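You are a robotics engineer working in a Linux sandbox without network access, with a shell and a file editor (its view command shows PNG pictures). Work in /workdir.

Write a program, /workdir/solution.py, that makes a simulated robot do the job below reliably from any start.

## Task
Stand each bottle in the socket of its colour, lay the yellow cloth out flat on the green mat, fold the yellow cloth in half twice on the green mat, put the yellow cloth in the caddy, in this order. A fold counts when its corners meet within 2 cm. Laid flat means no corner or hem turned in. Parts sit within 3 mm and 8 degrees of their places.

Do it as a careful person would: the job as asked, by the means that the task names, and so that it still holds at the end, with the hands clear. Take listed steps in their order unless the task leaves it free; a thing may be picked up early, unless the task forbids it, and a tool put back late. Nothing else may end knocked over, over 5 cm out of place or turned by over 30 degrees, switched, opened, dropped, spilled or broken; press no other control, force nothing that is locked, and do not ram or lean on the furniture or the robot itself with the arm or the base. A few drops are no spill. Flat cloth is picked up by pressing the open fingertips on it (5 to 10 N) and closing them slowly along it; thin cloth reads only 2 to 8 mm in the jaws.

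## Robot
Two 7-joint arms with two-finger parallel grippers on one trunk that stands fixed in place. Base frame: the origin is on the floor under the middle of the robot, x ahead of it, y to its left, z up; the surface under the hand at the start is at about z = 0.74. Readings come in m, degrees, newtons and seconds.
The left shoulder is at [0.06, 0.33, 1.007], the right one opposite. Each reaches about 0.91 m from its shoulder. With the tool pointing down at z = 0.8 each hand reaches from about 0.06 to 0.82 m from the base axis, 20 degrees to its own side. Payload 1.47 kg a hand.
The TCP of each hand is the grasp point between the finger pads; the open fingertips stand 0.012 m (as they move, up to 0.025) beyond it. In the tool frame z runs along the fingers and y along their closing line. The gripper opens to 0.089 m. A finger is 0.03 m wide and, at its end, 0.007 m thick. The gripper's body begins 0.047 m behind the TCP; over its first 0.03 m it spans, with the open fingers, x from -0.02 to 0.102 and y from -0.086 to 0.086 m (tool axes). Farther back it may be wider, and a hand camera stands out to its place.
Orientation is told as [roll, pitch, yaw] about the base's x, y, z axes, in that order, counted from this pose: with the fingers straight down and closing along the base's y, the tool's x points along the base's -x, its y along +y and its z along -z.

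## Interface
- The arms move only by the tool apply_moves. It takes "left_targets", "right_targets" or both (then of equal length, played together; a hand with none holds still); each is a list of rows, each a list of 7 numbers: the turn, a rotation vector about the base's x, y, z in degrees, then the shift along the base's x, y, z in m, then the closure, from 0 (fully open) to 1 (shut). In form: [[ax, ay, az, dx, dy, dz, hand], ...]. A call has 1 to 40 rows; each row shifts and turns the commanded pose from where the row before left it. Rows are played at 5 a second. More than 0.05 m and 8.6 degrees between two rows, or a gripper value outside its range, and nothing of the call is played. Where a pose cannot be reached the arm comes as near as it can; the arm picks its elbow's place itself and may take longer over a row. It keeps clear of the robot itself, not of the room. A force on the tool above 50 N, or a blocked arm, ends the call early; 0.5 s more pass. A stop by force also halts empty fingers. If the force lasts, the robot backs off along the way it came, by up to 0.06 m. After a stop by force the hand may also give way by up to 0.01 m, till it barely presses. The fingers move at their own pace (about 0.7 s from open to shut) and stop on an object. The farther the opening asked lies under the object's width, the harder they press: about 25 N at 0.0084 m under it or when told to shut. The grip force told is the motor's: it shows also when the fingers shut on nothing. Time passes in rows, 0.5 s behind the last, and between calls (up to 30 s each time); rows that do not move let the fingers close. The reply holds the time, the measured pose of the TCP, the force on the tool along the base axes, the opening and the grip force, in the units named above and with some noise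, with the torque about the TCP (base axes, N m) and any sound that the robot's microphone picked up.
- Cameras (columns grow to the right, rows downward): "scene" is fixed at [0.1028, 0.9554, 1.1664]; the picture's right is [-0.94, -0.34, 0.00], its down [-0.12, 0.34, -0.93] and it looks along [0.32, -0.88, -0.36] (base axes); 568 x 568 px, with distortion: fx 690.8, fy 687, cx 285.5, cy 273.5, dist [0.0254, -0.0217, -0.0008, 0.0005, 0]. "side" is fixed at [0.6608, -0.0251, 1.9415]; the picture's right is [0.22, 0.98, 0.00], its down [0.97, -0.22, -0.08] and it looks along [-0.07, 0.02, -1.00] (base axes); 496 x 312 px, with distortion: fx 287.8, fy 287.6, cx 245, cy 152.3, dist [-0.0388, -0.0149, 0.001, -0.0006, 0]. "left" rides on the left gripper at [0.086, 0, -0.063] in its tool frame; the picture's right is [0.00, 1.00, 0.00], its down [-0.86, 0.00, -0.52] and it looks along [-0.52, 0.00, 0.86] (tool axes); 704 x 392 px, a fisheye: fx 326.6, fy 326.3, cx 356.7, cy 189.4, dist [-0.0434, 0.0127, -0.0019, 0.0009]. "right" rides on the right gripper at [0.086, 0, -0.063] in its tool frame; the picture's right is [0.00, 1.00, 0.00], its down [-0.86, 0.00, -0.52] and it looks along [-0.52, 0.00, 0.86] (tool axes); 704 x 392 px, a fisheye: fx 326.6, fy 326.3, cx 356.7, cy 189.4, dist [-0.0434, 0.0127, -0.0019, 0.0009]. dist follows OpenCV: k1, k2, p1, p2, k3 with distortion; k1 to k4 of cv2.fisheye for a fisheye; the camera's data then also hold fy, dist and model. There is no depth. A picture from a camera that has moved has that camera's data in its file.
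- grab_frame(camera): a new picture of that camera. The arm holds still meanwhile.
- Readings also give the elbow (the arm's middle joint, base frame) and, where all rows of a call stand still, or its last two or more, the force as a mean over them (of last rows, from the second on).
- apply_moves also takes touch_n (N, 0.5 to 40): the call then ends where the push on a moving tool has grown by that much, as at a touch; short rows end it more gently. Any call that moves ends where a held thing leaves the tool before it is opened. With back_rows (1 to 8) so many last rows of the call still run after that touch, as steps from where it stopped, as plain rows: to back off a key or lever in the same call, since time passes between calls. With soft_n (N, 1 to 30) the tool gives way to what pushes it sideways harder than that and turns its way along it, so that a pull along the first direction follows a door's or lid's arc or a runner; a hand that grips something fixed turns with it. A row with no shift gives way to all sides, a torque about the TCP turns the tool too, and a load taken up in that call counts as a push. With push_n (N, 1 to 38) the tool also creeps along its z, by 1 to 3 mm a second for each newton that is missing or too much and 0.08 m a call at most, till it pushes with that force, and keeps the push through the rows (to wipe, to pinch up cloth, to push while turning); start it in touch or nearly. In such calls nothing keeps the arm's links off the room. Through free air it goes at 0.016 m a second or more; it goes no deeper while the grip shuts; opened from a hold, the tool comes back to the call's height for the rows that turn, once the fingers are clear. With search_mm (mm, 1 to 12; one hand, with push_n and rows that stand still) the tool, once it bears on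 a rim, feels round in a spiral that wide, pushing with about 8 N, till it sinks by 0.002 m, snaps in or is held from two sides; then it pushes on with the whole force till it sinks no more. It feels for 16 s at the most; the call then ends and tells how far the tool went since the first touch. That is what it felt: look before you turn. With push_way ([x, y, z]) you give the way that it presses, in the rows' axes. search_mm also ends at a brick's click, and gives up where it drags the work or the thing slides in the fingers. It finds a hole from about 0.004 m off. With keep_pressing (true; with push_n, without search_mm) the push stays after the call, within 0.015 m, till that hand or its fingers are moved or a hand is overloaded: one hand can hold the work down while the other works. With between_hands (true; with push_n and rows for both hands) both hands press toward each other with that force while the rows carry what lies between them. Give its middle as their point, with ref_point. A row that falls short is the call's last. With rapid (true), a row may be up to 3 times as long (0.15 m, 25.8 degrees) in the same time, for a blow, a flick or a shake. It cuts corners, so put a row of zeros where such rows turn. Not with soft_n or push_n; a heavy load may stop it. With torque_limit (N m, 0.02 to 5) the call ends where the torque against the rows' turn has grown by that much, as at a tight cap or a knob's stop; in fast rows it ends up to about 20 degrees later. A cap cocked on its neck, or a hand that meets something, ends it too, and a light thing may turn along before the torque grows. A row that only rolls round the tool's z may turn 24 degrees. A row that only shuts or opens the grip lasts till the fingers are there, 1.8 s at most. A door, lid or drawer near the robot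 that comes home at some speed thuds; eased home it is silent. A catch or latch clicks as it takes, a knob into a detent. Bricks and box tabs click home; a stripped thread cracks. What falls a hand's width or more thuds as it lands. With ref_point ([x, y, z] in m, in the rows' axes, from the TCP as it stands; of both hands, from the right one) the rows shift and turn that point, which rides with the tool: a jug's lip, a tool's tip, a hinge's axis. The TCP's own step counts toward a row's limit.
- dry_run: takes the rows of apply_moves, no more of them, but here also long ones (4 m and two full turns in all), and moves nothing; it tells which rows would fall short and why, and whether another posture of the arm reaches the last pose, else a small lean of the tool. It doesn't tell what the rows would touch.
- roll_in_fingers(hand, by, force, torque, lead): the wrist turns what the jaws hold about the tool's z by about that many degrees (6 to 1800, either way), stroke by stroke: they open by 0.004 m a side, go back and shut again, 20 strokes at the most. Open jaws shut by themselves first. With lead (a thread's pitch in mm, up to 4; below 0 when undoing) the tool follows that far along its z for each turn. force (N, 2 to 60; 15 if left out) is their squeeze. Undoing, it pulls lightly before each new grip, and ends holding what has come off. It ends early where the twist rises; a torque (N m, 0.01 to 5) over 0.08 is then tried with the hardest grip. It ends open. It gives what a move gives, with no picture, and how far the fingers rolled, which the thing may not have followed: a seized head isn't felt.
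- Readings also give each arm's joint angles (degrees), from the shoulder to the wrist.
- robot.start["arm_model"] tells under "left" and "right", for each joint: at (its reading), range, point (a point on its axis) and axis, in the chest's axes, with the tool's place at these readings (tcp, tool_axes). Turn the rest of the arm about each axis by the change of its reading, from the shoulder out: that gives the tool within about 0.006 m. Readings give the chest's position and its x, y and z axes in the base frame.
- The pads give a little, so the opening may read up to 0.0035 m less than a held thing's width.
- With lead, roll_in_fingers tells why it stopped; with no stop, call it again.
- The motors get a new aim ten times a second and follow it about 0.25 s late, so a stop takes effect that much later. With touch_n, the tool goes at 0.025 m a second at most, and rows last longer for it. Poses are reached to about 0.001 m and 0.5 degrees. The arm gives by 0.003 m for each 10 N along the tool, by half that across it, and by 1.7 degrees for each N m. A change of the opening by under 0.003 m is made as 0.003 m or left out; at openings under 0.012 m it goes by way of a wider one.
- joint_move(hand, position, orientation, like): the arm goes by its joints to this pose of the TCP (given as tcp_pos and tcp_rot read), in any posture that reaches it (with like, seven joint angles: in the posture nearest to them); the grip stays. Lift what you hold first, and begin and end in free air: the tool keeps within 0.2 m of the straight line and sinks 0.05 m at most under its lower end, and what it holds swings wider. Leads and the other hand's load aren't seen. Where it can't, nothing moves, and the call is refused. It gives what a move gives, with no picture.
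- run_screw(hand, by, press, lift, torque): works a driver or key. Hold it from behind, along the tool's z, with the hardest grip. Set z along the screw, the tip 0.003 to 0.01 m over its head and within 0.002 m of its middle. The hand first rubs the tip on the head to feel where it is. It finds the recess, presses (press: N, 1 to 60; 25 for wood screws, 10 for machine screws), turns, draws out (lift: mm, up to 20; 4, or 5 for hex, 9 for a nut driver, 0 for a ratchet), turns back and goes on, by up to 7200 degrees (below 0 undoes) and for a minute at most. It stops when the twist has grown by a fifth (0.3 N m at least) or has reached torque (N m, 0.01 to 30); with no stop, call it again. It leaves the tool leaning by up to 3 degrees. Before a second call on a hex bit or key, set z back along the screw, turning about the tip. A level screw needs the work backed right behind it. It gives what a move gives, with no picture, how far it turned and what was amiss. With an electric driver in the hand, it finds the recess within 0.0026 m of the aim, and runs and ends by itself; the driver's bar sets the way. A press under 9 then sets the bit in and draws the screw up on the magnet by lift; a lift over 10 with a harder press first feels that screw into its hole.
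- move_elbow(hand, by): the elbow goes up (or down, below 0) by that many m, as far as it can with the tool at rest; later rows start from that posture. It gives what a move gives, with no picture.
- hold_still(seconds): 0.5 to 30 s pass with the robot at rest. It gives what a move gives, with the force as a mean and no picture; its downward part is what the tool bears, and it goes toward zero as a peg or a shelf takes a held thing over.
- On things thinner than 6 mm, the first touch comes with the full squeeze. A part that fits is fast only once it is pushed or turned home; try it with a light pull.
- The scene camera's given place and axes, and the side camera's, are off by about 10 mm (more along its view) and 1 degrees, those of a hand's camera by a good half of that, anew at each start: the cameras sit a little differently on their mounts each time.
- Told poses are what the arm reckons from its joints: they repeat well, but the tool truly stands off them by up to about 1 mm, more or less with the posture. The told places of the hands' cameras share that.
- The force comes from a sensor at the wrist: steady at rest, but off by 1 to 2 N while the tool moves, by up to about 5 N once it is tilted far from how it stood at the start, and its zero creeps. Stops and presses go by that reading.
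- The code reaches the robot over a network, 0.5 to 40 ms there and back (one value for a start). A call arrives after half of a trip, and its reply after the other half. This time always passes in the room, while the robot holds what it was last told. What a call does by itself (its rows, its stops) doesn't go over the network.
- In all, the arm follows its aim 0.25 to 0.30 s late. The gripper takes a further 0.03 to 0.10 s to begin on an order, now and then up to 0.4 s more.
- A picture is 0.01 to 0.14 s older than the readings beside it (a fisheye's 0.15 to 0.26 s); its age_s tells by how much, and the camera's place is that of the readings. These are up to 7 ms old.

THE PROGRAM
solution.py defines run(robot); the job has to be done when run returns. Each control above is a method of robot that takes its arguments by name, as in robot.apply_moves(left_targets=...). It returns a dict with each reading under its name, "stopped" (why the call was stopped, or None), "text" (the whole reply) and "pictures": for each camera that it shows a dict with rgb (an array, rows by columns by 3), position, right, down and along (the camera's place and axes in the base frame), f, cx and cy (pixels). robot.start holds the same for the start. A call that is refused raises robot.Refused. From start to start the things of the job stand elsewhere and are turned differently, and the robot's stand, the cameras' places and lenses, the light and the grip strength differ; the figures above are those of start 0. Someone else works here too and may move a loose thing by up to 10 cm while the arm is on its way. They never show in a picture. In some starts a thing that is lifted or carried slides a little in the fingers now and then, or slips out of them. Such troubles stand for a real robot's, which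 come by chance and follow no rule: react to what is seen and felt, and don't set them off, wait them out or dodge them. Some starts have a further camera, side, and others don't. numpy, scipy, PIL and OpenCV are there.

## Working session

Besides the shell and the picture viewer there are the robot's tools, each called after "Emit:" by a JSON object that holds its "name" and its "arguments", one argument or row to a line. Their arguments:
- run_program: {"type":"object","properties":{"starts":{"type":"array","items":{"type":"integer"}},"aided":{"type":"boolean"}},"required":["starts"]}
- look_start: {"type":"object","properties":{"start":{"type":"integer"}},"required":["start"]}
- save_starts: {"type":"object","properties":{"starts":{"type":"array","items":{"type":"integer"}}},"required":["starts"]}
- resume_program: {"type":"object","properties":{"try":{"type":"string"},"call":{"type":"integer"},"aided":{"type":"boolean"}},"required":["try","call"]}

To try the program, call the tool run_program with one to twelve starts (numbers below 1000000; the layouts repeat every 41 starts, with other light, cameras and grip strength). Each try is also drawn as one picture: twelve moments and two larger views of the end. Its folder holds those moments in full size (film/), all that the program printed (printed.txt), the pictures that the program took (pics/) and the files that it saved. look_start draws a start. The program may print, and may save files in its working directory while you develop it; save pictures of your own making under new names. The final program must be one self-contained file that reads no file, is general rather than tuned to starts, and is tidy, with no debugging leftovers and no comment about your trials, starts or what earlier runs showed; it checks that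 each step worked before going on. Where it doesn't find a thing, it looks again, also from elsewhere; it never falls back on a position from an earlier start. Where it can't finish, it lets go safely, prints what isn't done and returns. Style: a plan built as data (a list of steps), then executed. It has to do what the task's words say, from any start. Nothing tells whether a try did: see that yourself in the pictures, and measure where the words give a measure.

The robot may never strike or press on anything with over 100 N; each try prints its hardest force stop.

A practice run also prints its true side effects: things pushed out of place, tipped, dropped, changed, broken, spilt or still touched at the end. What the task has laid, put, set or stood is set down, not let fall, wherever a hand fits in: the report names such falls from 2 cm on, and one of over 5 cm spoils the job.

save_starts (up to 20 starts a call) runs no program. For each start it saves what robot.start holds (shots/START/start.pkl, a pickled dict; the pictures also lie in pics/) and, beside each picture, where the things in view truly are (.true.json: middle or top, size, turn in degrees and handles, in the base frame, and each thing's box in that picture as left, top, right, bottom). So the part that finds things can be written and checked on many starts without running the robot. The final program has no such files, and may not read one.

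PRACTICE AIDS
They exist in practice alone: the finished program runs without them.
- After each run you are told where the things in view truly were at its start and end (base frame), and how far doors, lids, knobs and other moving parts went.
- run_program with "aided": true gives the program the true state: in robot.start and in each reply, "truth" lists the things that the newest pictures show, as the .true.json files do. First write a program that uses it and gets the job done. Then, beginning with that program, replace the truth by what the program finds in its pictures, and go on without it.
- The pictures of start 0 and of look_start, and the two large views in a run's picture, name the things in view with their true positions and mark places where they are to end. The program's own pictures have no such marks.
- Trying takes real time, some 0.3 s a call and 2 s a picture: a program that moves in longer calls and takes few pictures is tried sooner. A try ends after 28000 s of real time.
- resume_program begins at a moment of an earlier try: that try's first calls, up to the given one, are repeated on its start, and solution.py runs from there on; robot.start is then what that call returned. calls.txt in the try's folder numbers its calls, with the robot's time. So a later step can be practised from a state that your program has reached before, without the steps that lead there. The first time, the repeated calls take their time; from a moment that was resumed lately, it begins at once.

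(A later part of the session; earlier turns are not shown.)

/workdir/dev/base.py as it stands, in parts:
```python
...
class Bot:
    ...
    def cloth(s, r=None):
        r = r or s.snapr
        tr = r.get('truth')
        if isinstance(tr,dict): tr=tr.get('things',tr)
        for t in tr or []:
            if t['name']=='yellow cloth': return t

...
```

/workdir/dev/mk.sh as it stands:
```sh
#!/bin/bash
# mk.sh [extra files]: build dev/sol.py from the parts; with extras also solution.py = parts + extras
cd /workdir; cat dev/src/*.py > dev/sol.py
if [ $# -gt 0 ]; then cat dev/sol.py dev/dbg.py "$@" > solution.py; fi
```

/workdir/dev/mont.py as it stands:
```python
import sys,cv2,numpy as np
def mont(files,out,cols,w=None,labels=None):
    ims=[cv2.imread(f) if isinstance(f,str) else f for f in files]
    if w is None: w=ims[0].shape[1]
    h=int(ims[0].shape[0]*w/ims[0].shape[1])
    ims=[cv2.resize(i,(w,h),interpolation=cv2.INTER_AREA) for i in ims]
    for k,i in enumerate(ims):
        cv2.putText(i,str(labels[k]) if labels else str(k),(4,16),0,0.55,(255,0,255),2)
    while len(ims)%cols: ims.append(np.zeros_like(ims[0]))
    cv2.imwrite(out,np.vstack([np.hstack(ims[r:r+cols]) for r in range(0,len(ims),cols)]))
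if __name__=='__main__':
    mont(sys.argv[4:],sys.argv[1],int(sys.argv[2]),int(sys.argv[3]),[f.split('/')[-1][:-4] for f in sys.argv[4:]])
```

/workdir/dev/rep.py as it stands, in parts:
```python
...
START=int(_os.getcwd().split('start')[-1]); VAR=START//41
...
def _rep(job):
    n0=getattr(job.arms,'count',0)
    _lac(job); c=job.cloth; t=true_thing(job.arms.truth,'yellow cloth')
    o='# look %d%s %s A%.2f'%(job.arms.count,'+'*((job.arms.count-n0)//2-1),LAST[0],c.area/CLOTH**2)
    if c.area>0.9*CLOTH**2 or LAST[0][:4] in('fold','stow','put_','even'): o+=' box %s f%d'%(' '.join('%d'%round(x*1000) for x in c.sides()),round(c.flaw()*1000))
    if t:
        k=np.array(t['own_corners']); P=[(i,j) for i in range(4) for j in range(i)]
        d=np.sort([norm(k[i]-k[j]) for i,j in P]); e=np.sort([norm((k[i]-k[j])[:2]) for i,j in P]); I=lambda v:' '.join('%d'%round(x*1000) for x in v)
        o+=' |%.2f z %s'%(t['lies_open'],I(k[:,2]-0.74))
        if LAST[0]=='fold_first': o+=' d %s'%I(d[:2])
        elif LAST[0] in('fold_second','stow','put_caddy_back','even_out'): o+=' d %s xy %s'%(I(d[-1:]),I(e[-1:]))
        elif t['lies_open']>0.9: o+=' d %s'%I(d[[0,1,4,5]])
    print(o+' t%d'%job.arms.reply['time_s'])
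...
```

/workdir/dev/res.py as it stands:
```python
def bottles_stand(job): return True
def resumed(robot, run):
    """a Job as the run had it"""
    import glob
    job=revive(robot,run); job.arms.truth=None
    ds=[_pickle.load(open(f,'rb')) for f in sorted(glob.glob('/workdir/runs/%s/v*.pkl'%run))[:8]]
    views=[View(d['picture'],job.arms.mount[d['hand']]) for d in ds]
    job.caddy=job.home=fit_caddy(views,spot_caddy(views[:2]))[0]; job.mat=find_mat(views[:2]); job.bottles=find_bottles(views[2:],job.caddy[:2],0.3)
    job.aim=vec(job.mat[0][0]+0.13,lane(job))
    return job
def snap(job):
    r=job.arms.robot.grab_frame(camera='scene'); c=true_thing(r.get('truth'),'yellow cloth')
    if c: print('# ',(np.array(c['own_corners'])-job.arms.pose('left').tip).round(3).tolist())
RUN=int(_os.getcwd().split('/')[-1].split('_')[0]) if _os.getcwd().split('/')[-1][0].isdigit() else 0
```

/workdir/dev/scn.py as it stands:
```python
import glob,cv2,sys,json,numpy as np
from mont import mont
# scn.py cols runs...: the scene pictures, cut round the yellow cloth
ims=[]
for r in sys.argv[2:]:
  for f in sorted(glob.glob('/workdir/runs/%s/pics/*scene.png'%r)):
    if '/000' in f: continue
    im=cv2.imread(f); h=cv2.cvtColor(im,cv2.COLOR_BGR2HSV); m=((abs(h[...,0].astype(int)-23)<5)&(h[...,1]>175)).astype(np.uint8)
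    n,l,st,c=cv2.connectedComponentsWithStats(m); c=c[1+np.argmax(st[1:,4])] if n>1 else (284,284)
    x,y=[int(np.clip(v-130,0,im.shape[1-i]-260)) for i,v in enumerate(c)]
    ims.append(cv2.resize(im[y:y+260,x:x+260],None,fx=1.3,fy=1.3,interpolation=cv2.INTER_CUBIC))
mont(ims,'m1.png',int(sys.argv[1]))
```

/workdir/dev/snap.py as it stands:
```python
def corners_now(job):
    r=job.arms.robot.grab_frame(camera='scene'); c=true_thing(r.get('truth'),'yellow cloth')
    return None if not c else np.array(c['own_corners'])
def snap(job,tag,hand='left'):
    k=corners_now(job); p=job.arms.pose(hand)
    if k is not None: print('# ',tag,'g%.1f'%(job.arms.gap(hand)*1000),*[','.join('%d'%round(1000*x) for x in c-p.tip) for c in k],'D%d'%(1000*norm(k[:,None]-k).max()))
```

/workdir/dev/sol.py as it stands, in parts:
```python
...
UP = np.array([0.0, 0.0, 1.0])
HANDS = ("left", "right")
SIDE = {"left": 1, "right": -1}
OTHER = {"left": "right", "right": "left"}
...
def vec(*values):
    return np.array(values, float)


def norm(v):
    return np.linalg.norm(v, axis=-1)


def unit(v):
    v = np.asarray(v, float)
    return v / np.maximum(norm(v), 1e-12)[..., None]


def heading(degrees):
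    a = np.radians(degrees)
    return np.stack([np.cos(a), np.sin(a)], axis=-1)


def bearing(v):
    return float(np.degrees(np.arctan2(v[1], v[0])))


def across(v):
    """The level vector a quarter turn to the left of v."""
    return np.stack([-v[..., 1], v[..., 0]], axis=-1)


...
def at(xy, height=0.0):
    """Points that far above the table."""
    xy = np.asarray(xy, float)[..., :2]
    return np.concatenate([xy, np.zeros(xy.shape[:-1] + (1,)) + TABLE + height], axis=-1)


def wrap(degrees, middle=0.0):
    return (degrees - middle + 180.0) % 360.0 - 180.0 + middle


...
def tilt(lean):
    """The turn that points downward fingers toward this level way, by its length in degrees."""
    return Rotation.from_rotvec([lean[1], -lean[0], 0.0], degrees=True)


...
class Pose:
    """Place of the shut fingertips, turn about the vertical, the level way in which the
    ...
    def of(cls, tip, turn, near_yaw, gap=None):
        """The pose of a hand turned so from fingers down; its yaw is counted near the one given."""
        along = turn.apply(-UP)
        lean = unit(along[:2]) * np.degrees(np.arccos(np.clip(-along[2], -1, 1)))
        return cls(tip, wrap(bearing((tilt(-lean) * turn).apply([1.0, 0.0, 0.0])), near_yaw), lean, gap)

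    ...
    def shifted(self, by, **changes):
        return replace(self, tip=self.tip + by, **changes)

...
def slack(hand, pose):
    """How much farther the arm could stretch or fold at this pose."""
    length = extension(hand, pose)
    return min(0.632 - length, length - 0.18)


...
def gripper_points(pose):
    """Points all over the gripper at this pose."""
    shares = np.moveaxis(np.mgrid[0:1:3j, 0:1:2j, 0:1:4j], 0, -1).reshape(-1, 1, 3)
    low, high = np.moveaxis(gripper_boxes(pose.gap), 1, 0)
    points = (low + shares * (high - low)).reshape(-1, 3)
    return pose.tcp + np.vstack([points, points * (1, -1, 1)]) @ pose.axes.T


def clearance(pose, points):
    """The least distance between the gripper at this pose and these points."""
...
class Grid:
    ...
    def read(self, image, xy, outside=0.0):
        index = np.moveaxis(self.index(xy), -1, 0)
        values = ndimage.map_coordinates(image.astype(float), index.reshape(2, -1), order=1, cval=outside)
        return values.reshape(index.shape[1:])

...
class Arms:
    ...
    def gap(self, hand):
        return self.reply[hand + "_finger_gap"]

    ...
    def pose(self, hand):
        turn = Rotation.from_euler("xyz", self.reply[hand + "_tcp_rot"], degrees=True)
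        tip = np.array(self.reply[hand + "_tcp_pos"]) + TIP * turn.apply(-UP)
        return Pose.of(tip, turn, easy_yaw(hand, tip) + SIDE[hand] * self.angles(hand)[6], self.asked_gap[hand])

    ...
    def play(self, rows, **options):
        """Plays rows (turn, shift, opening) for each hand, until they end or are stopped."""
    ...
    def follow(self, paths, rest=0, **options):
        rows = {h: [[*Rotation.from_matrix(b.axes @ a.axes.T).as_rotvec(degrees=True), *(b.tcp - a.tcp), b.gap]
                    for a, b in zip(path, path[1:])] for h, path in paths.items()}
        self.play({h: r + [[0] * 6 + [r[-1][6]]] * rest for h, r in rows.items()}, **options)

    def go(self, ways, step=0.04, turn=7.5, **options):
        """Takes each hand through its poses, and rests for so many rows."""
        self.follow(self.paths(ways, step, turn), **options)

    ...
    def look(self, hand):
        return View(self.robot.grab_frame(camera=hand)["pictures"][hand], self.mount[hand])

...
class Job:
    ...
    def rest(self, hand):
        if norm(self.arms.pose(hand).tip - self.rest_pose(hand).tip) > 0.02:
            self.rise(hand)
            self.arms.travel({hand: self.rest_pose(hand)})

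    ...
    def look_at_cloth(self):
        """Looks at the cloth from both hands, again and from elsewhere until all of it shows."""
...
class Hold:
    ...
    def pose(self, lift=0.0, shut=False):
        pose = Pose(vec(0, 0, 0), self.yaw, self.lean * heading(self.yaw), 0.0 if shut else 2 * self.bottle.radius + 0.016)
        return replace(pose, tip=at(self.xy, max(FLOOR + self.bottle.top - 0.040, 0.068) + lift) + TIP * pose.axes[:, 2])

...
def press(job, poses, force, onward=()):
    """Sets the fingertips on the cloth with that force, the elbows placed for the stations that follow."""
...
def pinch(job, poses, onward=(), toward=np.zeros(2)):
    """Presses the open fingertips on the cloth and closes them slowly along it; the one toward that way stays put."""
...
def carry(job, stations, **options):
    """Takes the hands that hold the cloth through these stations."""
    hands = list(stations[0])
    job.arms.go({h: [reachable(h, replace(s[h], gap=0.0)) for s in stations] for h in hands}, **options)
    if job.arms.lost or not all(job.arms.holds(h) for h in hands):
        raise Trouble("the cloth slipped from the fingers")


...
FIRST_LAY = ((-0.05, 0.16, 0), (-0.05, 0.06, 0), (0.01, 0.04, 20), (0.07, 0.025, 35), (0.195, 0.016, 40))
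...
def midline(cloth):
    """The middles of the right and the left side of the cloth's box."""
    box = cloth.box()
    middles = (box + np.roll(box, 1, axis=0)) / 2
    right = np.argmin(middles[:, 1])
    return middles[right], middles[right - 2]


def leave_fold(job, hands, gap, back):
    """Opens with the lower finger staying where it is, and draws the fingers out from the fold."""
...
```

View /workdir/dev/m1.png

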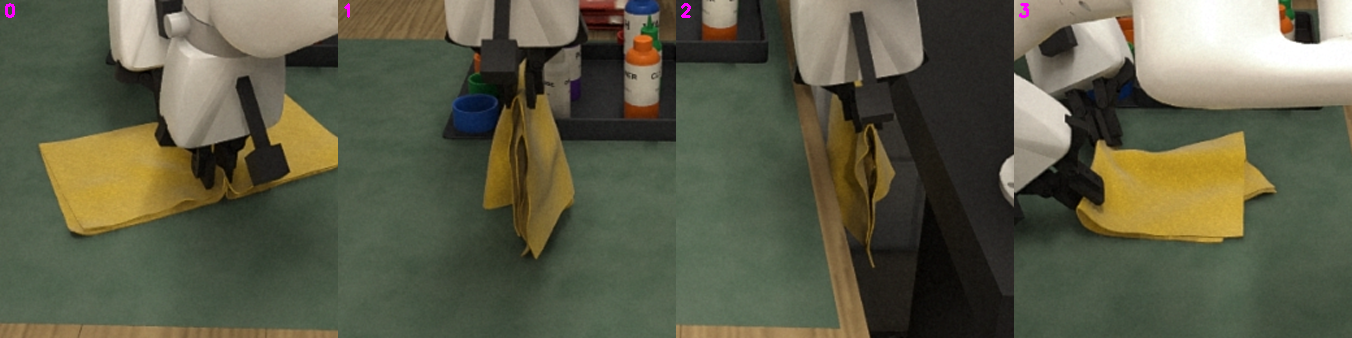

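```bash
cd /workdir/dev; cat > w3.py <<'EOF'
def strip_ends(cloth,way):
    """the end toward way and the other: (middle, middle), width"""
    box=cloth.box(); mids=(box+np.roll(box,1,axis=0))/2; lens=norm(box-np.roll(box,1,axis=0))
    ks=np.argsort(lens)[:2]; k=ks[np.argmax(mids[ks]@way)]
    return mids[k],mids[k-2],lens[k]
def classic(job,way,hands,gap=0.044,beyond=0.008,t=0.004,end_lean=45,bulge=0.5,over=0.0,force=7.5,cap=20):
    """hands: {hand:(offset to the left of the base axes, roll, yaw near)}"""
    arms=job.arms; a0,b0,w=strip_ends(job.cloth,way); u=unit(b0-a0); L=norm(b0-a0); v=across(u); v=v*np.sign(v@vec(0.3,1)); a=gap-beyond
    def P(h,s,z,lean,g=0.0):
        off,roll,yaw=hands[h]; yaw=wrap(bearing(u)+90,yaw) if abs(wrap(bearing(u)+90-yaw))<90 else wrap(bearing(u)-90,yaw)
        turn=tilt(lean*u)*tilt(-np.sign(off)*roll*v)*Rotation.from_euler('z',yaw,degrees=True)
        return Pose.of(at(a0+s*u+off*v,z+0.015*np.sin(np.radians(roll))),turn,yaw,g)
    def G(h,g): return P(h,a-g/2,t/2,min(np.degrees(np.arcsin(min(t/max(g,1e-3),1))),cap),g)
    R=L/2-a; st=[]
    for ang,lean in ((20,20),(45,15),(70,5),(90,0),(110,-15),(135,-0.7*end_lean),(155,-end_lean),(168,-end_lean)):
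        c,s=heading(ang); r=R*(bulge*0.97+(1-bulge)/(abs(c)+s))
        st.append({h:P(h,L/2-r*c+over*ang/180,r*s+0.002,lean) for h in hands})
    st.append({h:P(h,L-a+over,0.011,-end_lean) for h in hands})
    if len(hands)==1: job.rest(OTHER[next(iter(hands))])
    else: print('# clear %.3f'%clearance(G('left',gap),gripper_points(G('right',gap))))
    print('# L %.3f w %.3f u %d slack'%(L,w,bearing(u)),[round(min(slack(h,s[h]) for s in st+[{h:G(h,gap)}]),3) for h in hands])
    press(job,{h:G(h,gap) for h in hands},force,st); snap(job,'pressed')
    arms.follow({h:[G(h,g) for g in (*np.arange(gap,0.011,-0.004),0.0)] for h in hands},push_n=force,push_way=[0,0,-1]); snap(job,'shut')
    print('# gaps',[arms.gap(h) for h in hands])
    carry(job,st[:2],step=0.015); snap(job,'up')
    carry(job,st[2:4],step=0.015); snap(job,'top')
    carry(job,st[4:],step=0.015); snap(job,'laid'); job.aim=a0+0.75*L*u
    leave_fold(job,list(hands),0.024,0.045); snap(job,'left')
def swing(job,hand='left'):
    pass
def run(robot):
    job=resumed(robot,'045_start%d'%START)
    if robot.start['time_s']>170: job.aim=vec(0.47,0.26)
    job.look_at_cloth(); LAST[0]='fold_second'
    if robot.start['time_s']>170: classic(job,vec(1,0),{'left':(0.06,8,270),'right':(-0.06,8,-270)})
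    else: classic(job,vec(0,1),{'left':(0.0,0,180)})
    job.look_at_cloth()
EOF
./mk.sh dev/rep.py dev/res.py dev/snap.py dev/w3.py; cat smoke.py; python3 smoke.py 045_start83 20,20,20,20 x | tail
```

```text
# smoke.py RUN [n]: runs solution.py on the stand-in with that run's pictures, until they are used up
import os,sys,runpy,traceback
from mock import *
rr=sys.argv[1]; r=Mock(); r.frames=[pickle.load(open(f,'rb')) for f in sorted(glob.glob('/workdir/runs/%s/v*.pkl'%rr))]
if len(sys.argv)>2: r.frames=r.frames[:8*(len(sys.argv)<4)]+[r.frames[int(n)+k] for n in sys.argv[2].split(',') for k in (-2,-1)]
os.makedirs('/tmp/smoke_start'+rr.split('start')[1],exist_ok=True); os.chdir('/tmp/smoke_start'+rr.split('start')[1])
try: runpy.run_path('/workdir/solution.py')['run'](r)
except IndexError as e:
    if 'pop from empty' not in str(e): traceback.print_exc()
print('# smoke: calls',r.calls,'tucks',r.tucks,'out %.2f'%r.out)
# look 2 start A0.29 |0.30 z 1 1 5 1 t0
# L 0.206 w 0.155 u -11 slack [np.float64(-0.027)]
# gaps [0.004]
# look 4 fold_second A0.29 box 149 155 174 239 f37 |0.30 z 1 1 5 1 d 219 xy 219 t0
# smoke: calls 14 tucks 1 out 0.44
```

Emit:
{"name": "resume_program", "arguments": {
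  "try": "runs/045_start83",
  "call": 75,
  "aided": true
}}

```text
start 83: the program crashed; ended at 167 s after 14 calls; force stops 0; side effects: none; picture: runs/068_start83/film.png
truly, at the start (base frame, m): bike wash bottle middle [0.368, -0.117, 0.803], turned -110.0 degrees; wet lube bottle middle [0.36, -0.039, 0.799], turned -97.0 degrees; chain cleaner bottle middle [0.37, 0.035, 0.798], turned -84.0 degrees; dry lube bottle middle [0.472, 0.037, 0.799], turned -70.0 degrees; frame polish bottle middle [0.465, -0.035, 0.794], turned -70.0 degrees; tyre sealant bottle middle [0.474, -0.115, 0.801], turned -70.0 degrees; yellow cloth middle [0.503, 0.299, 0.76], its own corners [[0.525, 0.154, 0.741], [0.514, 0.3, 0.741], [0.388, 0.401, 0.741], [0.598, 0.312, 0.741]], 30% lying open; green mat top [0.56, 0.125, 0.74], turned -90.0 degrees; caddy top [0.425, -0.041, 0.744], turned -90.0 degrees; folded red jersey middle [0.455, -0.375, 0.771], turned -89.0 degrees; care caddy middle [0.46, -0.075, 0.755], turned -90.0 degrees; folded red jersey middle [0.465, -0.37, 0.75], turned -91.0 degrees
truly, at the end (base frame, m): bike wash bottle middle [0.368, -0.117, 0.803], turned -110.0 degrees; wet lube bottle middle [0.36, -0.039, 0.799], turned -97.0 degrees; chain cleaner bottle middle [0.37, 0.035, 0.798], turned -84.0 degrees; dry lube bottle middle [0.472, 0.037, 0.799], turned -70.0 degrees; frame polish bottle middle [0.465, -0.035, 0.794], turned -70.0 degrees; tyre sealant bottle middle [0.474, -0.115, 0.801], turned -70.0 degrees; yellow cloth middle [0.421, 0.308, 0.742], its own corners [[0.347, 0.152, 0.748], [0.355, 0.458, 0.748], [0.356, 0.464, 0.747], [0.348, 0.157, 0.741]], 49% lying open; green mat top [0.56, 0.125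, 0.74], turned -90.0 degrees; caddy top [0.425, -0.041, 0.744], turned -90.0 degrees; new bearing middle [0.588, 0.613, 0.762], turned -90.0 degrees; folded red jersey middle [0.455, -0.375, 0.771], turned -89.0 degrees; scrap tin middle [0.675, 0.575, 0.754], turned -90.0 degrees; folded red jersey middle [0.465, -0.37, 0.75], turned -91.0 degrees; red junior jersey middle [0.773, 0.35, 0.772], its own corners (two of the hem, then the upper outer ends) [[0.694, 0.345, 0.741], [0.766, 0.354, 0.741], [0.822, 0.251, 0.741], [0.718, 0.426, 0.741]], the middle of its top edge [0.857, 0.327, 0.745], 21% lying open; care caddy middle [0.46, -0.075, 0.755], turned -90.0 degrees; short black stem middle [0.78, 0.623, 0.778], turned 0.0 degrees
# look 2 start A0.53 |0.50 z 8 8 9 1 t152
# L 0.317 w 0.159 u -90 slack [np.float64(0.13)]
#  pressed g44.5 -78,-305,8 -73,7,8 -75,11,9 -77,-301,1 D316
#  shut g0.0 -79,-283,7 -73,10,5 -72,16,5 -78,-278,0 D299
# gaps [0.0]
Traceback (most recent call last):
  File "solution.py", line 1815, in run
    else: classic(job,vec(0,1),{'left':(0.0,0,180)})
          ~~~~~~~^^^^^^^^^^^^^^^^^^^^^^^^^^^^^^^^^^^
  File "solution.py", line 1804, in classic
    carry(job,st[:2],step=0.015); snap(job,'up')
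    ~~~~~^^^^^^^^^^^^^^^^^^^^^^^
  File "solution.py", line 1248, in carry
    raise Trouble("the cloth slipped from the fingers")
<run_path>.Trouble: the cloth slipped from the fingers
```

Emit:
{"name": "resume_program", "arguments": {
  "try": "runs/067_start83",
  "call": 90,
  "aided": true
}}

```text
start 83: the program crashed; ended at 191 s after 7 calls; force stops 0; side effects: none; picture: runs/069_start83/film.png
truly, at the start (base frame, m): bike wash bottle middle [0.368, -0.117, 0.803], turned -110.0 degrees; wet lube bottle middle [0.36, -0.039, 0.799], turned -97.0 degrees; chain cleaner bottle middle [0.37, 0.035, 0.798], turned -84.0 degrees; dry lube bottle middle [0.472, 0.037, 0.799], turned -70.0 degrees; frame polish bottle middle [0.465, -0.035, 0.794], turned -70.0 degrees; tyre sealant bottle middle [0.474, -0.115, 0.801], turned -70.0 degrees; yellow cloth middle [0.503, 0.299, 0.76], its own corners [[0.525, 0.154, 0.741], [0.514, 0.3, 0.741], [0.388, 0.401, 0.741], [0.598, 0.312, 0.741]], 30% lying open; green mat top [0.56, 0.125, 0.74], turned -90.0 degrees; caddy top [0.425, -0.041, 0.744], turned -90.0 degrees; folded red jersey middle [0.455, -0.375, 0.771], turned -89.0 degrees; care caddy middle [0.46, -0.075, 0.755], turned -90.0 degrees; folded red jersey middle [0.465, -0.37, 0.75], turned -91.0 degrees
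truly, at the end (base frame, m): bike wash bottle middle [0.368, -0.117, 0.803], turned -110.0 degrees; wet lube bottle middle [0.36, -0.039, 0.799], turned -97.0 degrees; chain cleaner bottle middle [0.37, 0.035, 0.798], turned -84.0 degrees; dry lube bottle middle [0.472, 0.037, 0.799], turned -70.0 degrees; frame polish bottle middle [0.465, -0.035, 0.794], turned -70.0 degrees; tyre sealant bottle middle [0.474, -0.115, 0.801], turned -70.0 degrees; yellow cloth middle [0.477, 0.277, 0.742], its own corners [[0.302, 0.272, 0.748], [0.583, 0.406, 0.749], [0.586, 0.409, 0.749], [0.306, 0.274, 0.741]], 51% lying open; green mat top [0.56, 0.125, 0.74], turned -90.0 degrees; caddy top [0.425, -0.041, 0.744], turned -90.0 degrees; red junior jersey middle [0.773, 0.35, 0.772], its own corners (two of the hem, then the upper outer ends) [[0.694, 0.345, 0.741], [0.766, 0.354, 0.741], [0.822, 0.251, 0.741], [0.718, 0.426, 0.741]], the middle of its top edge [0.857, 0.327, 0.745], 21% lying open; scrap tin middle [0.675, 0.575, 0.754], turned -90.0 degrees; new bearing middle [0.588, 0.613, 0.762], turned -90.0 degrees; short black stem middle [0.78, 0.623, 0.778], turned 0.0 degrees; rusty bearing middle [0.762, 0.733, 0.762], turned -90.0 degrees; care caddy middle [0.46, -0.075, 0.755], turned -90.0 degrees; pedal leaflet middle [0.974, 0.015, 0.873], turned -90.0 degrees
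# look 2 start A0.53 |0.51 z 8 9 9 1 t181
# clear 0.027
# L 0.317 w 0.160 u -154 slack [np.float64(-0.078), np.float64(-0.171)]
Traceback (most recent call last):
  File "solution.py", line 1814, in run
    if robot.start['time_s']>170: classic(job,vec(1,0),{'left':(0.06,8,270),'right':(-0.06,8,-270)})
                                  ~~~~~~~^^^^^^^^^^^^^^^^^^^^^^^^^^^^^^^^^^^^^^^^^^^^^^^^^^^^^^^^^^^
  File "solution.py", line 1801, in classic
    press(job,{h:G(h,gap) for h in hands},force,st); snap(job,'pressed')
    ~~~~~^^^^^^^^^^^^^^^^^^^^^^^^^^^^^^^^^^^^^^^^^^
  File "solution.py", line 1228, in press
    arms.go({h: [p.shifted(0.05 * UP), p.shifted(0.014 * UP)] for h, p in poses.items()})
    ~~~~~~~^^^^^^^^^^^^^^^^^^^^^^^^^^^^^^^^^^^^^^^^^^^^^^^^^^^^^^^^^^^^^^^^^^^^^^^^^^^^^^
  File "solution.py", line 438, in go
    self.follow(self.paths(ways, step, turn), **options)
    ~~~~~~~~~~~^^^^^^^^^^^^^^^^^^^^^^^^^^^^^^^^^^^^^^^^^
  File "solution.py", line 434, in follow
    self.play({h: r + [[0] * 6 + [r[-1][6]]] * rest for h, r in rows.items()}, **options)
    ~~~~~~~~~^^^^^^^^^^^^^^^^^^^^^^^^^^^^^^^^^^^^^^^^^^^^^^^^^^^^^^^^^^^^^^^^^^^^^^^^^^^^
  File "solution.py", line 1655, in _log_play
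    _play(self, rows, **options)
    ~~~~~^^^^^^^^^^^^^^^^^^^^^^^
  File "solution.py", line 419, in play
    raise Trouble("an arm fell short of its way")
<run_path>.Trouble: an arm fell short of its way
```

```bash
cd /workdir/dev; python3 scn.py 4 068_start83; grep -v tuck ../runs/068_start83/log.txt | cut -c1-200 | tail -12
```

```text
# look 2 start A0.53 |0.50 z 8 8 9 1 t152
   . n13 t155.9 r6 r[0.2696, -0.3213, 0.9996] y-180 l[0.0, -0.0] F[0.3, -0.6, -0.2] g88.7 b[-0.41  1.22] p[-0.33  1.23] 
# L 0.317 w 0.159 u -90 slack [np.float64(0.13)]
   . n5 t157.4 r2 l[0.4254, 0.4554, 0.8847] y179 l[-0.0, -5.0] F[0.1, 0.1, -0.3] g43.5 b[0.21 1.29] p[0.21 1.29] 
   . n4 t159.9 r1 l[0.4249, 0.456, 0.7558] y180 l[-0.0, -5.0] F[0.1, -0.3, -0.1] g43.5 b[0.28 1.29] p[0.28 1.29] 
   . n3 t161.1 r2 l[0.4253, 0.4561, 0.7453] y180 l[0.0, -5.0] F[-0.1, -0.1, 0.0] g43.5 b[0.28 1.29] p[0.29 1.29] 
   . n3 t162.2 r4 l[0.4251, 0.4577, 0.7403] y180 l[0.0, -5.0] F[-2.7, 1.4, 7.3] g44.5 b[0.29 1.29] p[0.28 1.29] 
#  pressed g44.5 -78,-305,8 -73,7,8 -75,11,9 -77,-301,1 D316
   . n9 t164.6 r12 l[0.4257, 0.4349, 0.7413] y180 l[-0.0, -20.0] F[-0.4, 1.7, 6.4] g0.0 b[0.31 1.29] p[0.31 1.29] 
#  shut g0.0 -79,-283,7 -73,10,5 -72,16,5 -78,-278,0 D299
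# gaps [0.0]
   . n7 t166.6 r5 l[0.4238, 0.3826, 0.8125] y180 l[0.0, -15.0] F[0.1, -0.1, -0.1] g0.0 b[0.24 1.3 ] p[0.24 1.3 ] 
```

View /workdir/dev/m1.png

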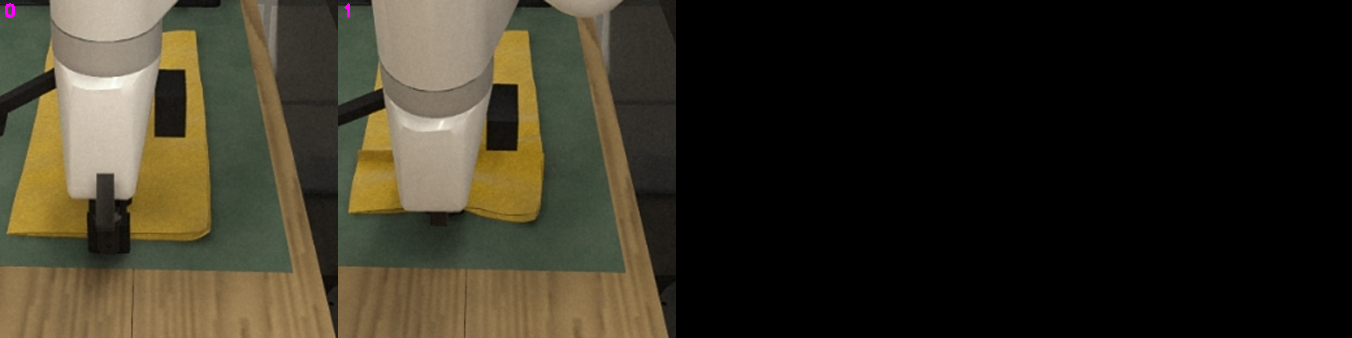

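```bash
cd /workdir; python3 - <<'EOF'
import glob,re
for f in sorted(glob.glob('runs/0[3-6]*/log.txt')):
    L=open(f).read().split('\n'); out=[]
    for i,l in enumerate(L):
        if l.startswith('== fold_second'):
            for m in L[i+1:i+25]:
                g=re.search(r'\. n(\d+) .* g(\d+\.\d)',m)
                if g and int(g[1])>=8 and float(g[2])<12.5 and ' r[' not in m: out.append(g[1]+':'+g[2]); break
    if out: print(f.split('/')[1],*out,end=' | ')
EOF
```

```text
044_start1 12:4.0 | 044_start101 12:8.0 | 044_start19 12:7.1 | 044_start3 12:4.4 | 044_start44 12:8.1 | 044_start85 12:7.7 | 045_start101 12:7.6 | 045_start42 12:4.0 | 045_start44 12:7.8 | 045_start50 12:10.1 | 045_start60 12:7.6 | 045_start83 12:4.5 | 045_start85 12:4.5 | 045_start9 12:7.5 | 045_start91 12:4.0 | 055_start101 12:6.1 | 055_start107 12:7.1 | 055_start109 12:6.3 | 055_start114 12:4.3 | 055_start115 12:6.8 | 055_start116 12:4.4 | 055_start117 11:4.3 11:4.3 | 055_start118 12:5.9 | 055_start119 12:6.4 | 064_start121 12:6.0 | 064_start122 12:7.4 | 064_start123 12:6.4 | 064_start124 12:6.8 | 064_start125 12:5.9 | 064_start126 12:6.7 | 064_start127 12:6.7 | 064_start128 12:4.3 11:4.1 | 
```

```bash
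cd /workdir/dev; cat > w2.py <<'EOF'
def fold2(job,yaws,roll,inset,gap,force=7.5):
    arms,near=job.arms,job.mat[0][0]; right,left=midline(job.cloth); way=unit(left-right); turn=bearing(way)-90
    spots={'left':left-inset[0]*way,'right':right+inset[1]*way}; y=job.mat[1][1]-0.23
    def pair(x,y,h,lean=0): return {k:Pose.of(at((x,y+SIDE[k]*span/2),h),Rotation.from_euler('zxy',(yaws[k],-SIDE[k]*roll,lean),degrees=True),yaws[k],0.0) for k in HANDS}
    poses={h:Pose(at(spots[h],0.015*np.sin(np.radians(roll))),yaws[h]+turn,-SIDE[h]*roll*way,gap) for h in HANDS}
    span=norm((poses['left'].tip-poses['right'].tip)[:2])-0.002
    st=[pair(near+x,y,h,l) for x,h,l in FIRST_LAY]
    print('# clear %.3f'%clearance(poses['left'],gripper_points(poses['right'])))
    pinch(job,poses,st); print('# gaps',arms.gap('left'),arms.gap('right'))
    carry(job,[pair(*(left+right)/2,0.17)],step=0.025); snap(job,'hang')
    carry(job,st[:2],step=0.025); snap(job,'dip')
    carry(job,st[2:],step=0.025); snap(job,'laid'); job.aim=vec(near+0.12,y)
    leave_fold(job,HANDS,0.028,0.035)
def run(robot):
    job=resumed(robot,'045_start%d'%START); job.aim=vec(0.47,0.26); job.look_at_cloth(); LAST[0]='fold_second'
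    fold2(job,{'left':270,'right':-270},*{70:(6,(0.025,0.022),0.05),71:(6,(0.03,0.022),0.066),72:(10,(0.035,0.025),0.042)}.get(RUN,(6,(0.025,0.022),0.05))); job.look_at_cloth()
EOF
./mk.sh dev/rep.py dev/res.py dev/snap.py dev/w2.py; python3 smoke.py 067_start83 4,4,4 x | tail
```

```text
# look 2 start A0.53 |0.51 z 8 9 9 1 t0
# clear 0.010
# gaps 0.004 0.004
# look 4 fold_second A0.53 box 156 160 314 320 f8 |0.51 z 8 9 9 1 d 315 xy 315 t0
# smoke: calls 13 tucks 3 out 0.44
```

Emit:
{"name": "resume_program", "arguments": {
  "try": "runs/067_start83",
  "call": 90,
  "aided": true
}}

```text
start 83: the program ran to its end; ended at 221 s after 24 calls; force stops 0; side effects: none; picture: runs/070_start83/film.png
truly, at the start (base frame, m): bike wash bottle middle [0.368, -0.117, 0.803], turned -110.0 degrees; wet lube bottle middle [0.36, -0.039, 0.799], turned -97.0 degrees; chain cleaner bottle middle [0.37, 0.035, 0.798], turned -84.0 degrees; dry lube bottle middle [0.472, 0.037, 0.799], turned -70.0 degrees; frame polish bottle middle [0.465, -0.035, 0.794], turned -70.0 degrees; tyre sealant bottle middle [0.474, -0.115, 0.801], turned -70.0 degrees; yellow cloth middle [0.503, 0.299, 0.76], its own corners [[0.525, 0.154, 0.741], [0.514, 0.3, 0.741], [0.388, 0.401, 0.741], [0.598, 0.312, 0.741]], 30% lying open; green mat top [0.56, 0.125, 0.74], turned -90.0 degrees; caddy top [0.425, -0.041, 0.744], turned -90.0 degrees; folded red jersey middle [0.455, -0.375, 0.771], turned -89.0 degrees; care caddy middle [0.46, -0.075, 0.755], turned -90.0 degrees; folded red jersey middle [0.465, -0.37, 0.75], turned -91.0 degrees
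truly, at the end (base frame, m): bike wash bottle middle [0.368, -0.117, 0.803], turned -110.0 degrees; wet lube bottle middle [0.36, -0.039, 0.799], turned -97.0 degrees; chain cleaner bottle middle [0.37, 0.035, 0.798], turned -84.0 degrees; dry lube bottle middle [0.472, 0.037, 0.799], turned -70.0 degrees; frame polish bottle middle [0.465, -0.035, 0.794], turned -70.0 degrees; tyre sealant bottle middle [0.474, -0.115, 0.801], turned -70.0 degrees; yellow cloth middle [0.422, 0.273, 0.743], its own corners [[0.35, 0.348, 0.753], [0.354, 0.346, 0.742], [0.345, 0.345, 0.741], [0.344, 0.342, 0.747]], 27% lying open; green mat top [0.56, 0.125, 0.74], turned -90.0 degrees; caddy top [0.425, -0.041, 0.744], turned -90.0 degrees; care caddy middle [0.46, -0.075, 0.755], turned -90.0 degrees; new bearing middle [0.588, 0.613, 0.762], turned -90.0 degrees
# look 2 start A0.53 |0.51 z 8 9 9 1 t181
# clear 0.010
# gaps 0.008 0.006
#  hang g3.5 -12,34,-138 2,27,-138 2,29,-146 -8,25,-146 D16
#  dip g3.5 -13,31,-138 0,21,-141 0,23,-147 -9,20,-148 D17
#  laid g3.5 -138,26,-3 -134,24,-14 -143,23,-15 -144,20,-9 D13
# look 4 fold_second A0.27 box 154 160 163 167 f5 |0.27 z 13 2 1 7 d 13 xy 11 t221
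```

Emit:
{"name": "resume_program", "arguments": {
  "try": "runs/067_start83",
  "call": 90,
  "aided": true
}}

```text
start 83: the program ran to its end; ended at 221 s after 24 calls; force stops 0; side effects: none; picture: runs/071_start83/film.png
truly, at the start (base frame, m): bike wash bottle middle [0.368, -0.117, 0.803], turned -110.0 degrees; wet lube bottle middle [0.36, -0.039, 0.799], turned -97.0 degrees; chain cleaner bottle middle [0.37, 0.035, 0.798], turned -84.0 degrees; dry lube bottle middle [0.472, 0.037, 0.799], turned -70.0 degrees; frame polish bottle middle [0.465, -0.035, 0.794], turned -70.0 degrees; tyre sealant bottle middle [0.474, -0.115, 0.801], turned -70.0 degrees; yellow cloth middle [0.503, 0.299, 0.76], its own corners [[0.525, 0.154, 0.741], [0.514, 0.3, 0.741], [0.388, 0.401, 0.741], [0.598, 0.312, 0.741]], 30% lying open; green mat top [0.56, 0.125, 0.74], turned -90.0 degrees; caddy top [0.425, -0.041, 0.744], turned -90.0 degrees; folded red jersey middle [0.455, -0.375, 0.771], turned -89.0 degrees; care caddy middle [0.46, -0.075, 0.755], turned -90.0 degrees; folded red jersey middle [0.465, -0.37, 0.75], turned -91.0 degrees
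truly, at the end (base frame, m): bike wash bottle middle [0.368, -0.117, 0.803], turned -110.0 degrees; wet lube bottle middle [0.36, -0.039, 0.799], turned -97.0 degrees; chain cleaner bottle middle [0.37, 0.035, 0.798], turned -84.0 degrees; dry lube bottle middle [0.472, 0.037, 0.799], turned -70.0 degrees; frame polish bottle middle [0.465, -0.035, 0.794], turned -70.0 degrees; tyre sealant bottle middle [0.474, -0.115, 0.801], turned -70.0 degrees; yellow cloth middle [0.439, 0.271, 0.746], its own corners [[0.365, 0.351, 0.748], [0.374, 0.343, 0.741], [0.346, 0.318, 0.741], [0.364, 0.345, 0.741]], 26% lying open; green mat top [0.56, 0.125, 0.74], turned -90.0 degrees; caddy top [0.425, -0.041, 0.744], turned -90.0 degrees; care caddy middle [0.46, -0.075, 0.755], turned -90.0 degrees; new bearing middle [0.588, 0.613, 0.762], turned -90.0 degrees
# look 2 start A0.53 |0.51 z 8 9 9 1 t181
# clear 0.005
# gaps 0.0035 0.004
#  hang g3.5 -19,34,-124 -2,16,-122 6,-3,-153 -12,27,-127 D53
#  dip g3.5 -19,36,-122 -8,17,-123 7,-5,-154 -15,27,-127 D58
#  laid g3.5 -122,31,-7 -113,23,-15 -141,-2,-15 -124,24,-15 D38
# look 4 fold_second A0.27 box 149 155 169 179 f20 |0.26 z 8 1 1 1 d 39 xy 38 t220
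```

Emit:
{"name": "resume_program", "arguments": {
  "try": "runs/067_start83",
  "call": 90,
  "aided": true
}}

```text
start 83: the program ran to its end; ended at 226 s after 25 calls; force stops 0; side effects: none; picture: runs/072_start83/film.png
truly, at the start (base frame, m): bike wash bottle middle [0.368, -0.117, 0.803], turned -110.0 degrees; wet lube bottle middle [0.36, -0.039, 0.799], turned -97.0 degrees; chain cleaner bottle middle [0.37, 0.035, 0.798], turned -84.0 degrees; dry lube bottle middle [0.472, 0.037, 0.799], turned -70.0 degrees; frame polish bottle middle [0.465, -0.035, 0.794], turned -70.0 degrees; tyre sealant bottle middle [0.474, -0.115, 0.801], turned -70.0 degrees; yellow cloth middle [0.503, 0.299, 0.76], its own corners [[0.525, 0.154, 0.741], [0.514, 0.3, 0.741], [0.388, 0.401, 0.741], [0.598, 0.312, 0.741]], 30% lying open; green mat top [0.56, 0.125, 0.74], turned -90.0 degrees; caddy top [0.425, -0.041, 0.744], turned -90.0 degrees; folded red jersey middle [0.455, -0.375, 0.771], turned -89.0 degrees; care caddy middle [0.46, -0.075, 0.755], turned -90.0 degrees; folded red jersey middle [0.465, -0.37, 0.75], turned -91.0 degrees
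truly, at the end (base frame, m): bike wash bottle middle [0.368, -0.117, 0.803], turned -110.0 degrees; wet lube bottle middle [0.36, -0.039, 0.799], turned -97.0 degrees; chain cleaner bottle middle [0.37, 0.035, 0.798], turned -84.0 degrees; dry lube bottle middle [0.472, 0.037, 0.799], turned -70.0 degrees; frame polish bottle middle [0.465, -0.035, 0.794], turned -70.0 degrees; tyre sealant bottle middle [0.474, -0.115, 0.801], turned -70.0 degrees; yellow cloth middle [0.414, 0.262, 0.745], its own corners [[0.351, 0.355, 0.745], [0.356, 0.347, 0.742], [0.306, 0.288, 0.741], [0.306, 0.283, 0.746]], 31% lying open; green mat top [0.56, 0.125, 0.74], turned -90.0 degrees; caddy top [0.425, -0.041, 0.744], turned -90.0 degrees; care caddy middle [0.46, -0.075, 0.755], turned -90.0 degrees; new bearing middle [0.588, 0.613, 0.762], turned -90.0 degrees
# look 2 start A0.53 |0.51 z 8 9 9 1 t181
# clear 0.014
# gaps 0.0025 0.0053
#  hang g2.5 -12,38,-140 18,20,-140 13,-7,-163 -33,-11,-165 D64
#  dip g2.5 -24,37,-139 -6,22,-141 0,-34,-184 -16,-40,-184 D89
#  laid g2.5 -138,38,-11 -132,30,-14 -181,-29,-15 -182,-35,-10 D85
# look 4 fold_second A0.31 box 151 165 187 216 f57 |0.31 z 5 2 1 6 d 85 xy 85 t226
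```

```bash
cd /workdir/dev; cat > w4.py <<'EOF'
TR={73:[(0,12,.05,7.5,.025,0),(0,12,.05,14,.025,.005),(0,12,.05,4,.025,-.005),(0,12,.064,7.5,.025,0.003),(0,12,.064,14,.025,-.003),(10,4,.064,7.5,.025,0),(10,4,.064,14,.025,0),(0,12,.05,7.5,.012,0.007),(0,12,.05,7.5,.04,-.007)]}
def run(robot):
    job=resumed(robot,'045_start%d'%START); job.aim=vec(0.47,0.26); job.look_at_cloth(); LAST[0]='fold_first'; arms=job.arms
    right,left=midline(job.cloth); way=unit(left-right); turn=bearing(way)-90; u=-across(way); yaws={'left':270,'right':-270}; first=True
    k0=corners_now(job)
    def rep(k,k0): return ' '.join('%d'%round(1000*x) for x in ((k0-k)[:,:2]@u*np.sign((k0[:,:2]-left)@u)))
    for rl,rr,gap,force,inset,ds in TR[RUN]:
        spots={'left':left-inset*way+ds*u,'right':right+0.02*way+ds*u}; roll={'left':rl,'right':rr}
        poses={h:Pose(at(spots[h],0.015*np.sin(np.radians(roll[h]))),yaws[h]+turn,-SIDE[h]*roll[h]*way,gap) for h in HANDS}
        if first: press(job,poses,force); first=False
        else:
            arms.go({h:[arms.pose(h).shifted(0.015*UP),p.shifted(0.012*UP)] for h,p in poses.items()})
            arms.go({h: p.shifted(0.003 * UP) for h, p in poses.items()}, step=0.004, touch_n=3)
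            arms.play({h: [[0] * 6 + [p.gap]] * 3 for h, p in poses.items()}, push_n=force, push_way=[0, 0, -1])
        k1=corners_now(job); gaps=(*np.arange(gap-0.004,0.011,-0.004),0.0)
        arms.play({h:[[0]*6+[g] for g in gaps] for h in HANDS},push_n=force,push_way=[0,0,-1]); k2=corners_now(job); g=[round(arms.gap(h)*1000,1) for h in HANDS]; arms.look('left')
        arms.play({h:[[0]*6+[g] for g in np.arange(0.016,gap+0.005,0.004)] for h in HANDS},push_n=force,push_way=[0,0,-1]); k3=corners_now(job)
        print('#',rl,rr,gap,force,inset,g,'| in',rep(k2,k1),'| back',rep(k3,k0))
    job.look_at_cloth()
EOF
./mk.sh dev/rep.py dev/res.py dev/snap.py dev/w4.py; grep -n "truth" mock.py | head
```

```text
29:        return dict(pictures={camera:d['picture']},truth=d['truth'])
```

Emit:
{"name": "resume_program", "arguments": {
  "try": "runs/067_start83",
  "call": 90,
  "aided": true
}}

```text
start 83: the program ran to its end; ended at 348 s after 92 calls; force stops 0; side effects: none; picture: runs/073_start83/film.png
truly, at the start (base frame, m): bike wash bottle middle [0.368, -0.117, 0.803], turned -110.0 degrees; wet lube bottle middle [0.36, -0.039, 0.799], turned -97.0 degrees; chain cleaner bottle middle [0.37, 0.035, 0.798], turned -84.0 degrees; dry lube bottle middle [0.472, 0.037, 0.799], turned -70.0 degrees; frame polish bottle middle [0.465, -0.035, 0.794], turned -70.0 degrees; tyre sealant bottle middle [0.474, -0.115, 0.801], turned -70.0 degrees; yellow cloth middle [0.503, 0.299, 0.76], its own corners [[0.525, 0.154, 0.741], [0.514, 0.3, 0.741], [0.388, 0.401, 0.741], [0.598, 0.312, 0.741]], 30% lying open; green mat top [0.56, 0.125, 0.74], turned -90.0 degrees; caddy top [0.425, -0.041, 0.744], turned -90.0 degrees; folded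 red jersey middle [0.455, -0.375, 0.771], turned -89.0 degrees; care caddy middle [0.46, -0.075, 0.755], turned -90.0 degrees; folded red jersey middle [0.465, -0.37, 0.75], turned -91.0 degrees
truly, at the end (base frame, m): bike wash bottle middle [0.368, -0.117, 0.803], turned -110.0 degrees; wet lube bottle middle [0.36, -0.039, 0.799], turned -97.0 degrees; chain cleaner bottle middle [0.37, 0.035, 0.798], turned -84.0 degrees; dry lube bottle middle [0.472, 0.037, 0.799], turned -70.0 degrees; frame polish bottle middle [0.465, -0.035, 0.794], turned -70.0 degrees; tyre sealant bottle middle [0.474, -0.115, 0.801], turned -70.0 degrees; yellow cloth middle [0.485, 0.266, 0.745], its own corners [[0.328, 0.265, 0.745], [0.598, 0.374, 0.747], [0.6, 0.377, 0.747], [0.322, 0.243, 0.741]], 45% lying open; green mat top [0.56, 0.125, 0.74], turned -90.0 degrees; caddy top [0.425, -0.041, 0.744], turned -90.0 degrees; care caddy middle [0.46, -0.075, 0.755], turned -90.0 degrees; new bearing middle [0.588, 0.613, 0.762], turned -90.0 degrees; scrap tin middle [0.675, 0.575, 0.754], turned -90.0 degrees; red junior jersey middle [0.773, 0.35, 0.772], its own corners (two of the hem, then the upper outer ends) [[0.694, 0.345, 0.741], [0.766, 0.354, 0.741], [0.822, 0.251, 0.741], [0.718, 0.426, 0.741]], the middle of its top edge [0.857, 0.327, 0.745], 21% lying open
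# look 2 start A0.53 |0.51 z 8 9 9 1 t182
# 0 12 0.05 7.5 0.025 [8.0, 2.5] | in 16 17 16 16 | back 1 3 3 1
# 0 12 0.05 14 0.025 [12.5, 4.0] | in 22 15 16 19 | back 13 10 10 10
# 0 12 0.05 4 0.025 [4.5, 4.5] | in 17 21 14 8 | back 5 11 5 -7
# 0 12 0.064 7.5 0.025 [3.5, 4.5] | in 30 16 15 27 | back 17 2 -5 1
# 0 12 0.064 14 0.025 [6.7, 6.0] | in 39 22 22 25 | back 34 9 2 7
# 10 4 0.064 7.5 0.025 [3.5, 4.0] | in 33 27 28 23 | back 23 11 6 -6
# 10 4 0.064 14 0.025 [7.3, 4.5] | in 23 24 24 26 | back 28 19 14 5
# 0 12 0.05 7.5 0.012 [4.0, 6.5] | in 22 14 16 22 | back 24 4 5 2
# 0 12 0.05 7.5 0.04 [11.5, 6.0] | in 19 16 15 18 | back 19 1 2 0
# look 13 fold_first A0.46 box 163 166 247 316 f30 |0.45 z 5 7 7 1 d 4 23 t347
```

```bash
cd /workdir/dev; python3 - <<'EOF'
import glob,cv2
from mont import mont
fs=sorted(glob.glob('/workdir/runs/073_start83/pics/*left.png'))[1:10]
mont([cv2.resize(cv2.imread(f)[150:330,266:446],None,fx=2,fy=2,interpolation=cv2.INTER_CUBIC) for f in fs]+[cv2.resize(cv2.imread(fs[0]),(360,200))],'m1.png',5)
EOF
```

```text
(no output)
```

View /workdir/dev/m1.png

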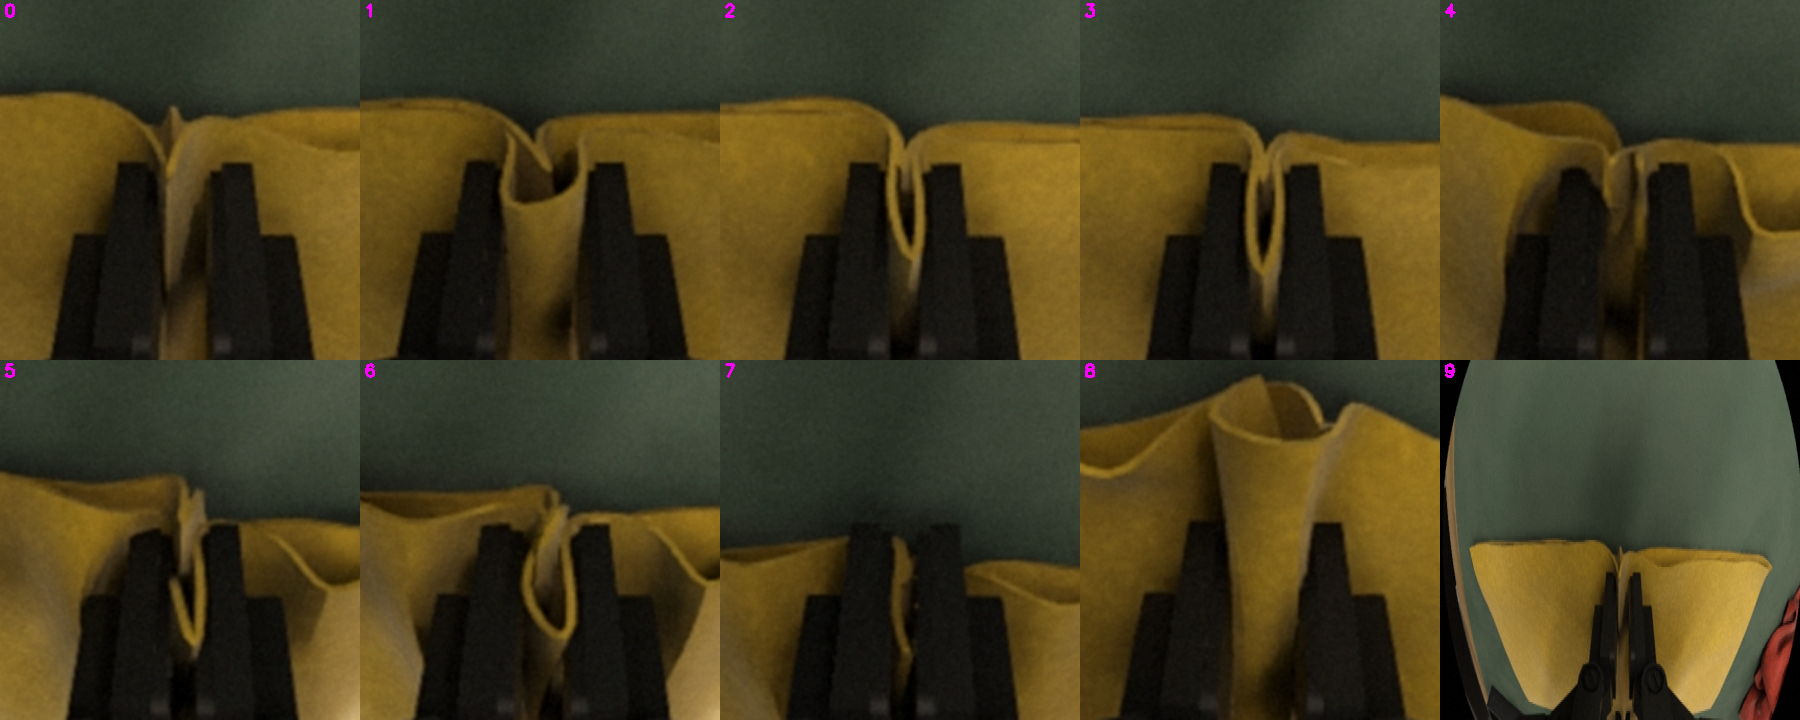

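```bash
cd /workdir/dev; sed -i "s/else: classic(job,vec(0,1),{'left':(0.0,0,180)})/else: classic(job,vec(0,1),{'left':(0.0,0,180)},gap=0.044,t=0.002,cap=12,force=10)/; s/snap(job,'pressed')/snap(job,'pressed'); arms.look('left'); print('# M',arms.reply['left_moment'],arms.reply['left_force'])/; s/snap(job,'shut')/snap(job,'shut'); arms.look('left')/" w3.py; ./mk.sh dev/rep.py dev/res.py dev/snap.py dev/w3.py
```

```text
(no output)
```

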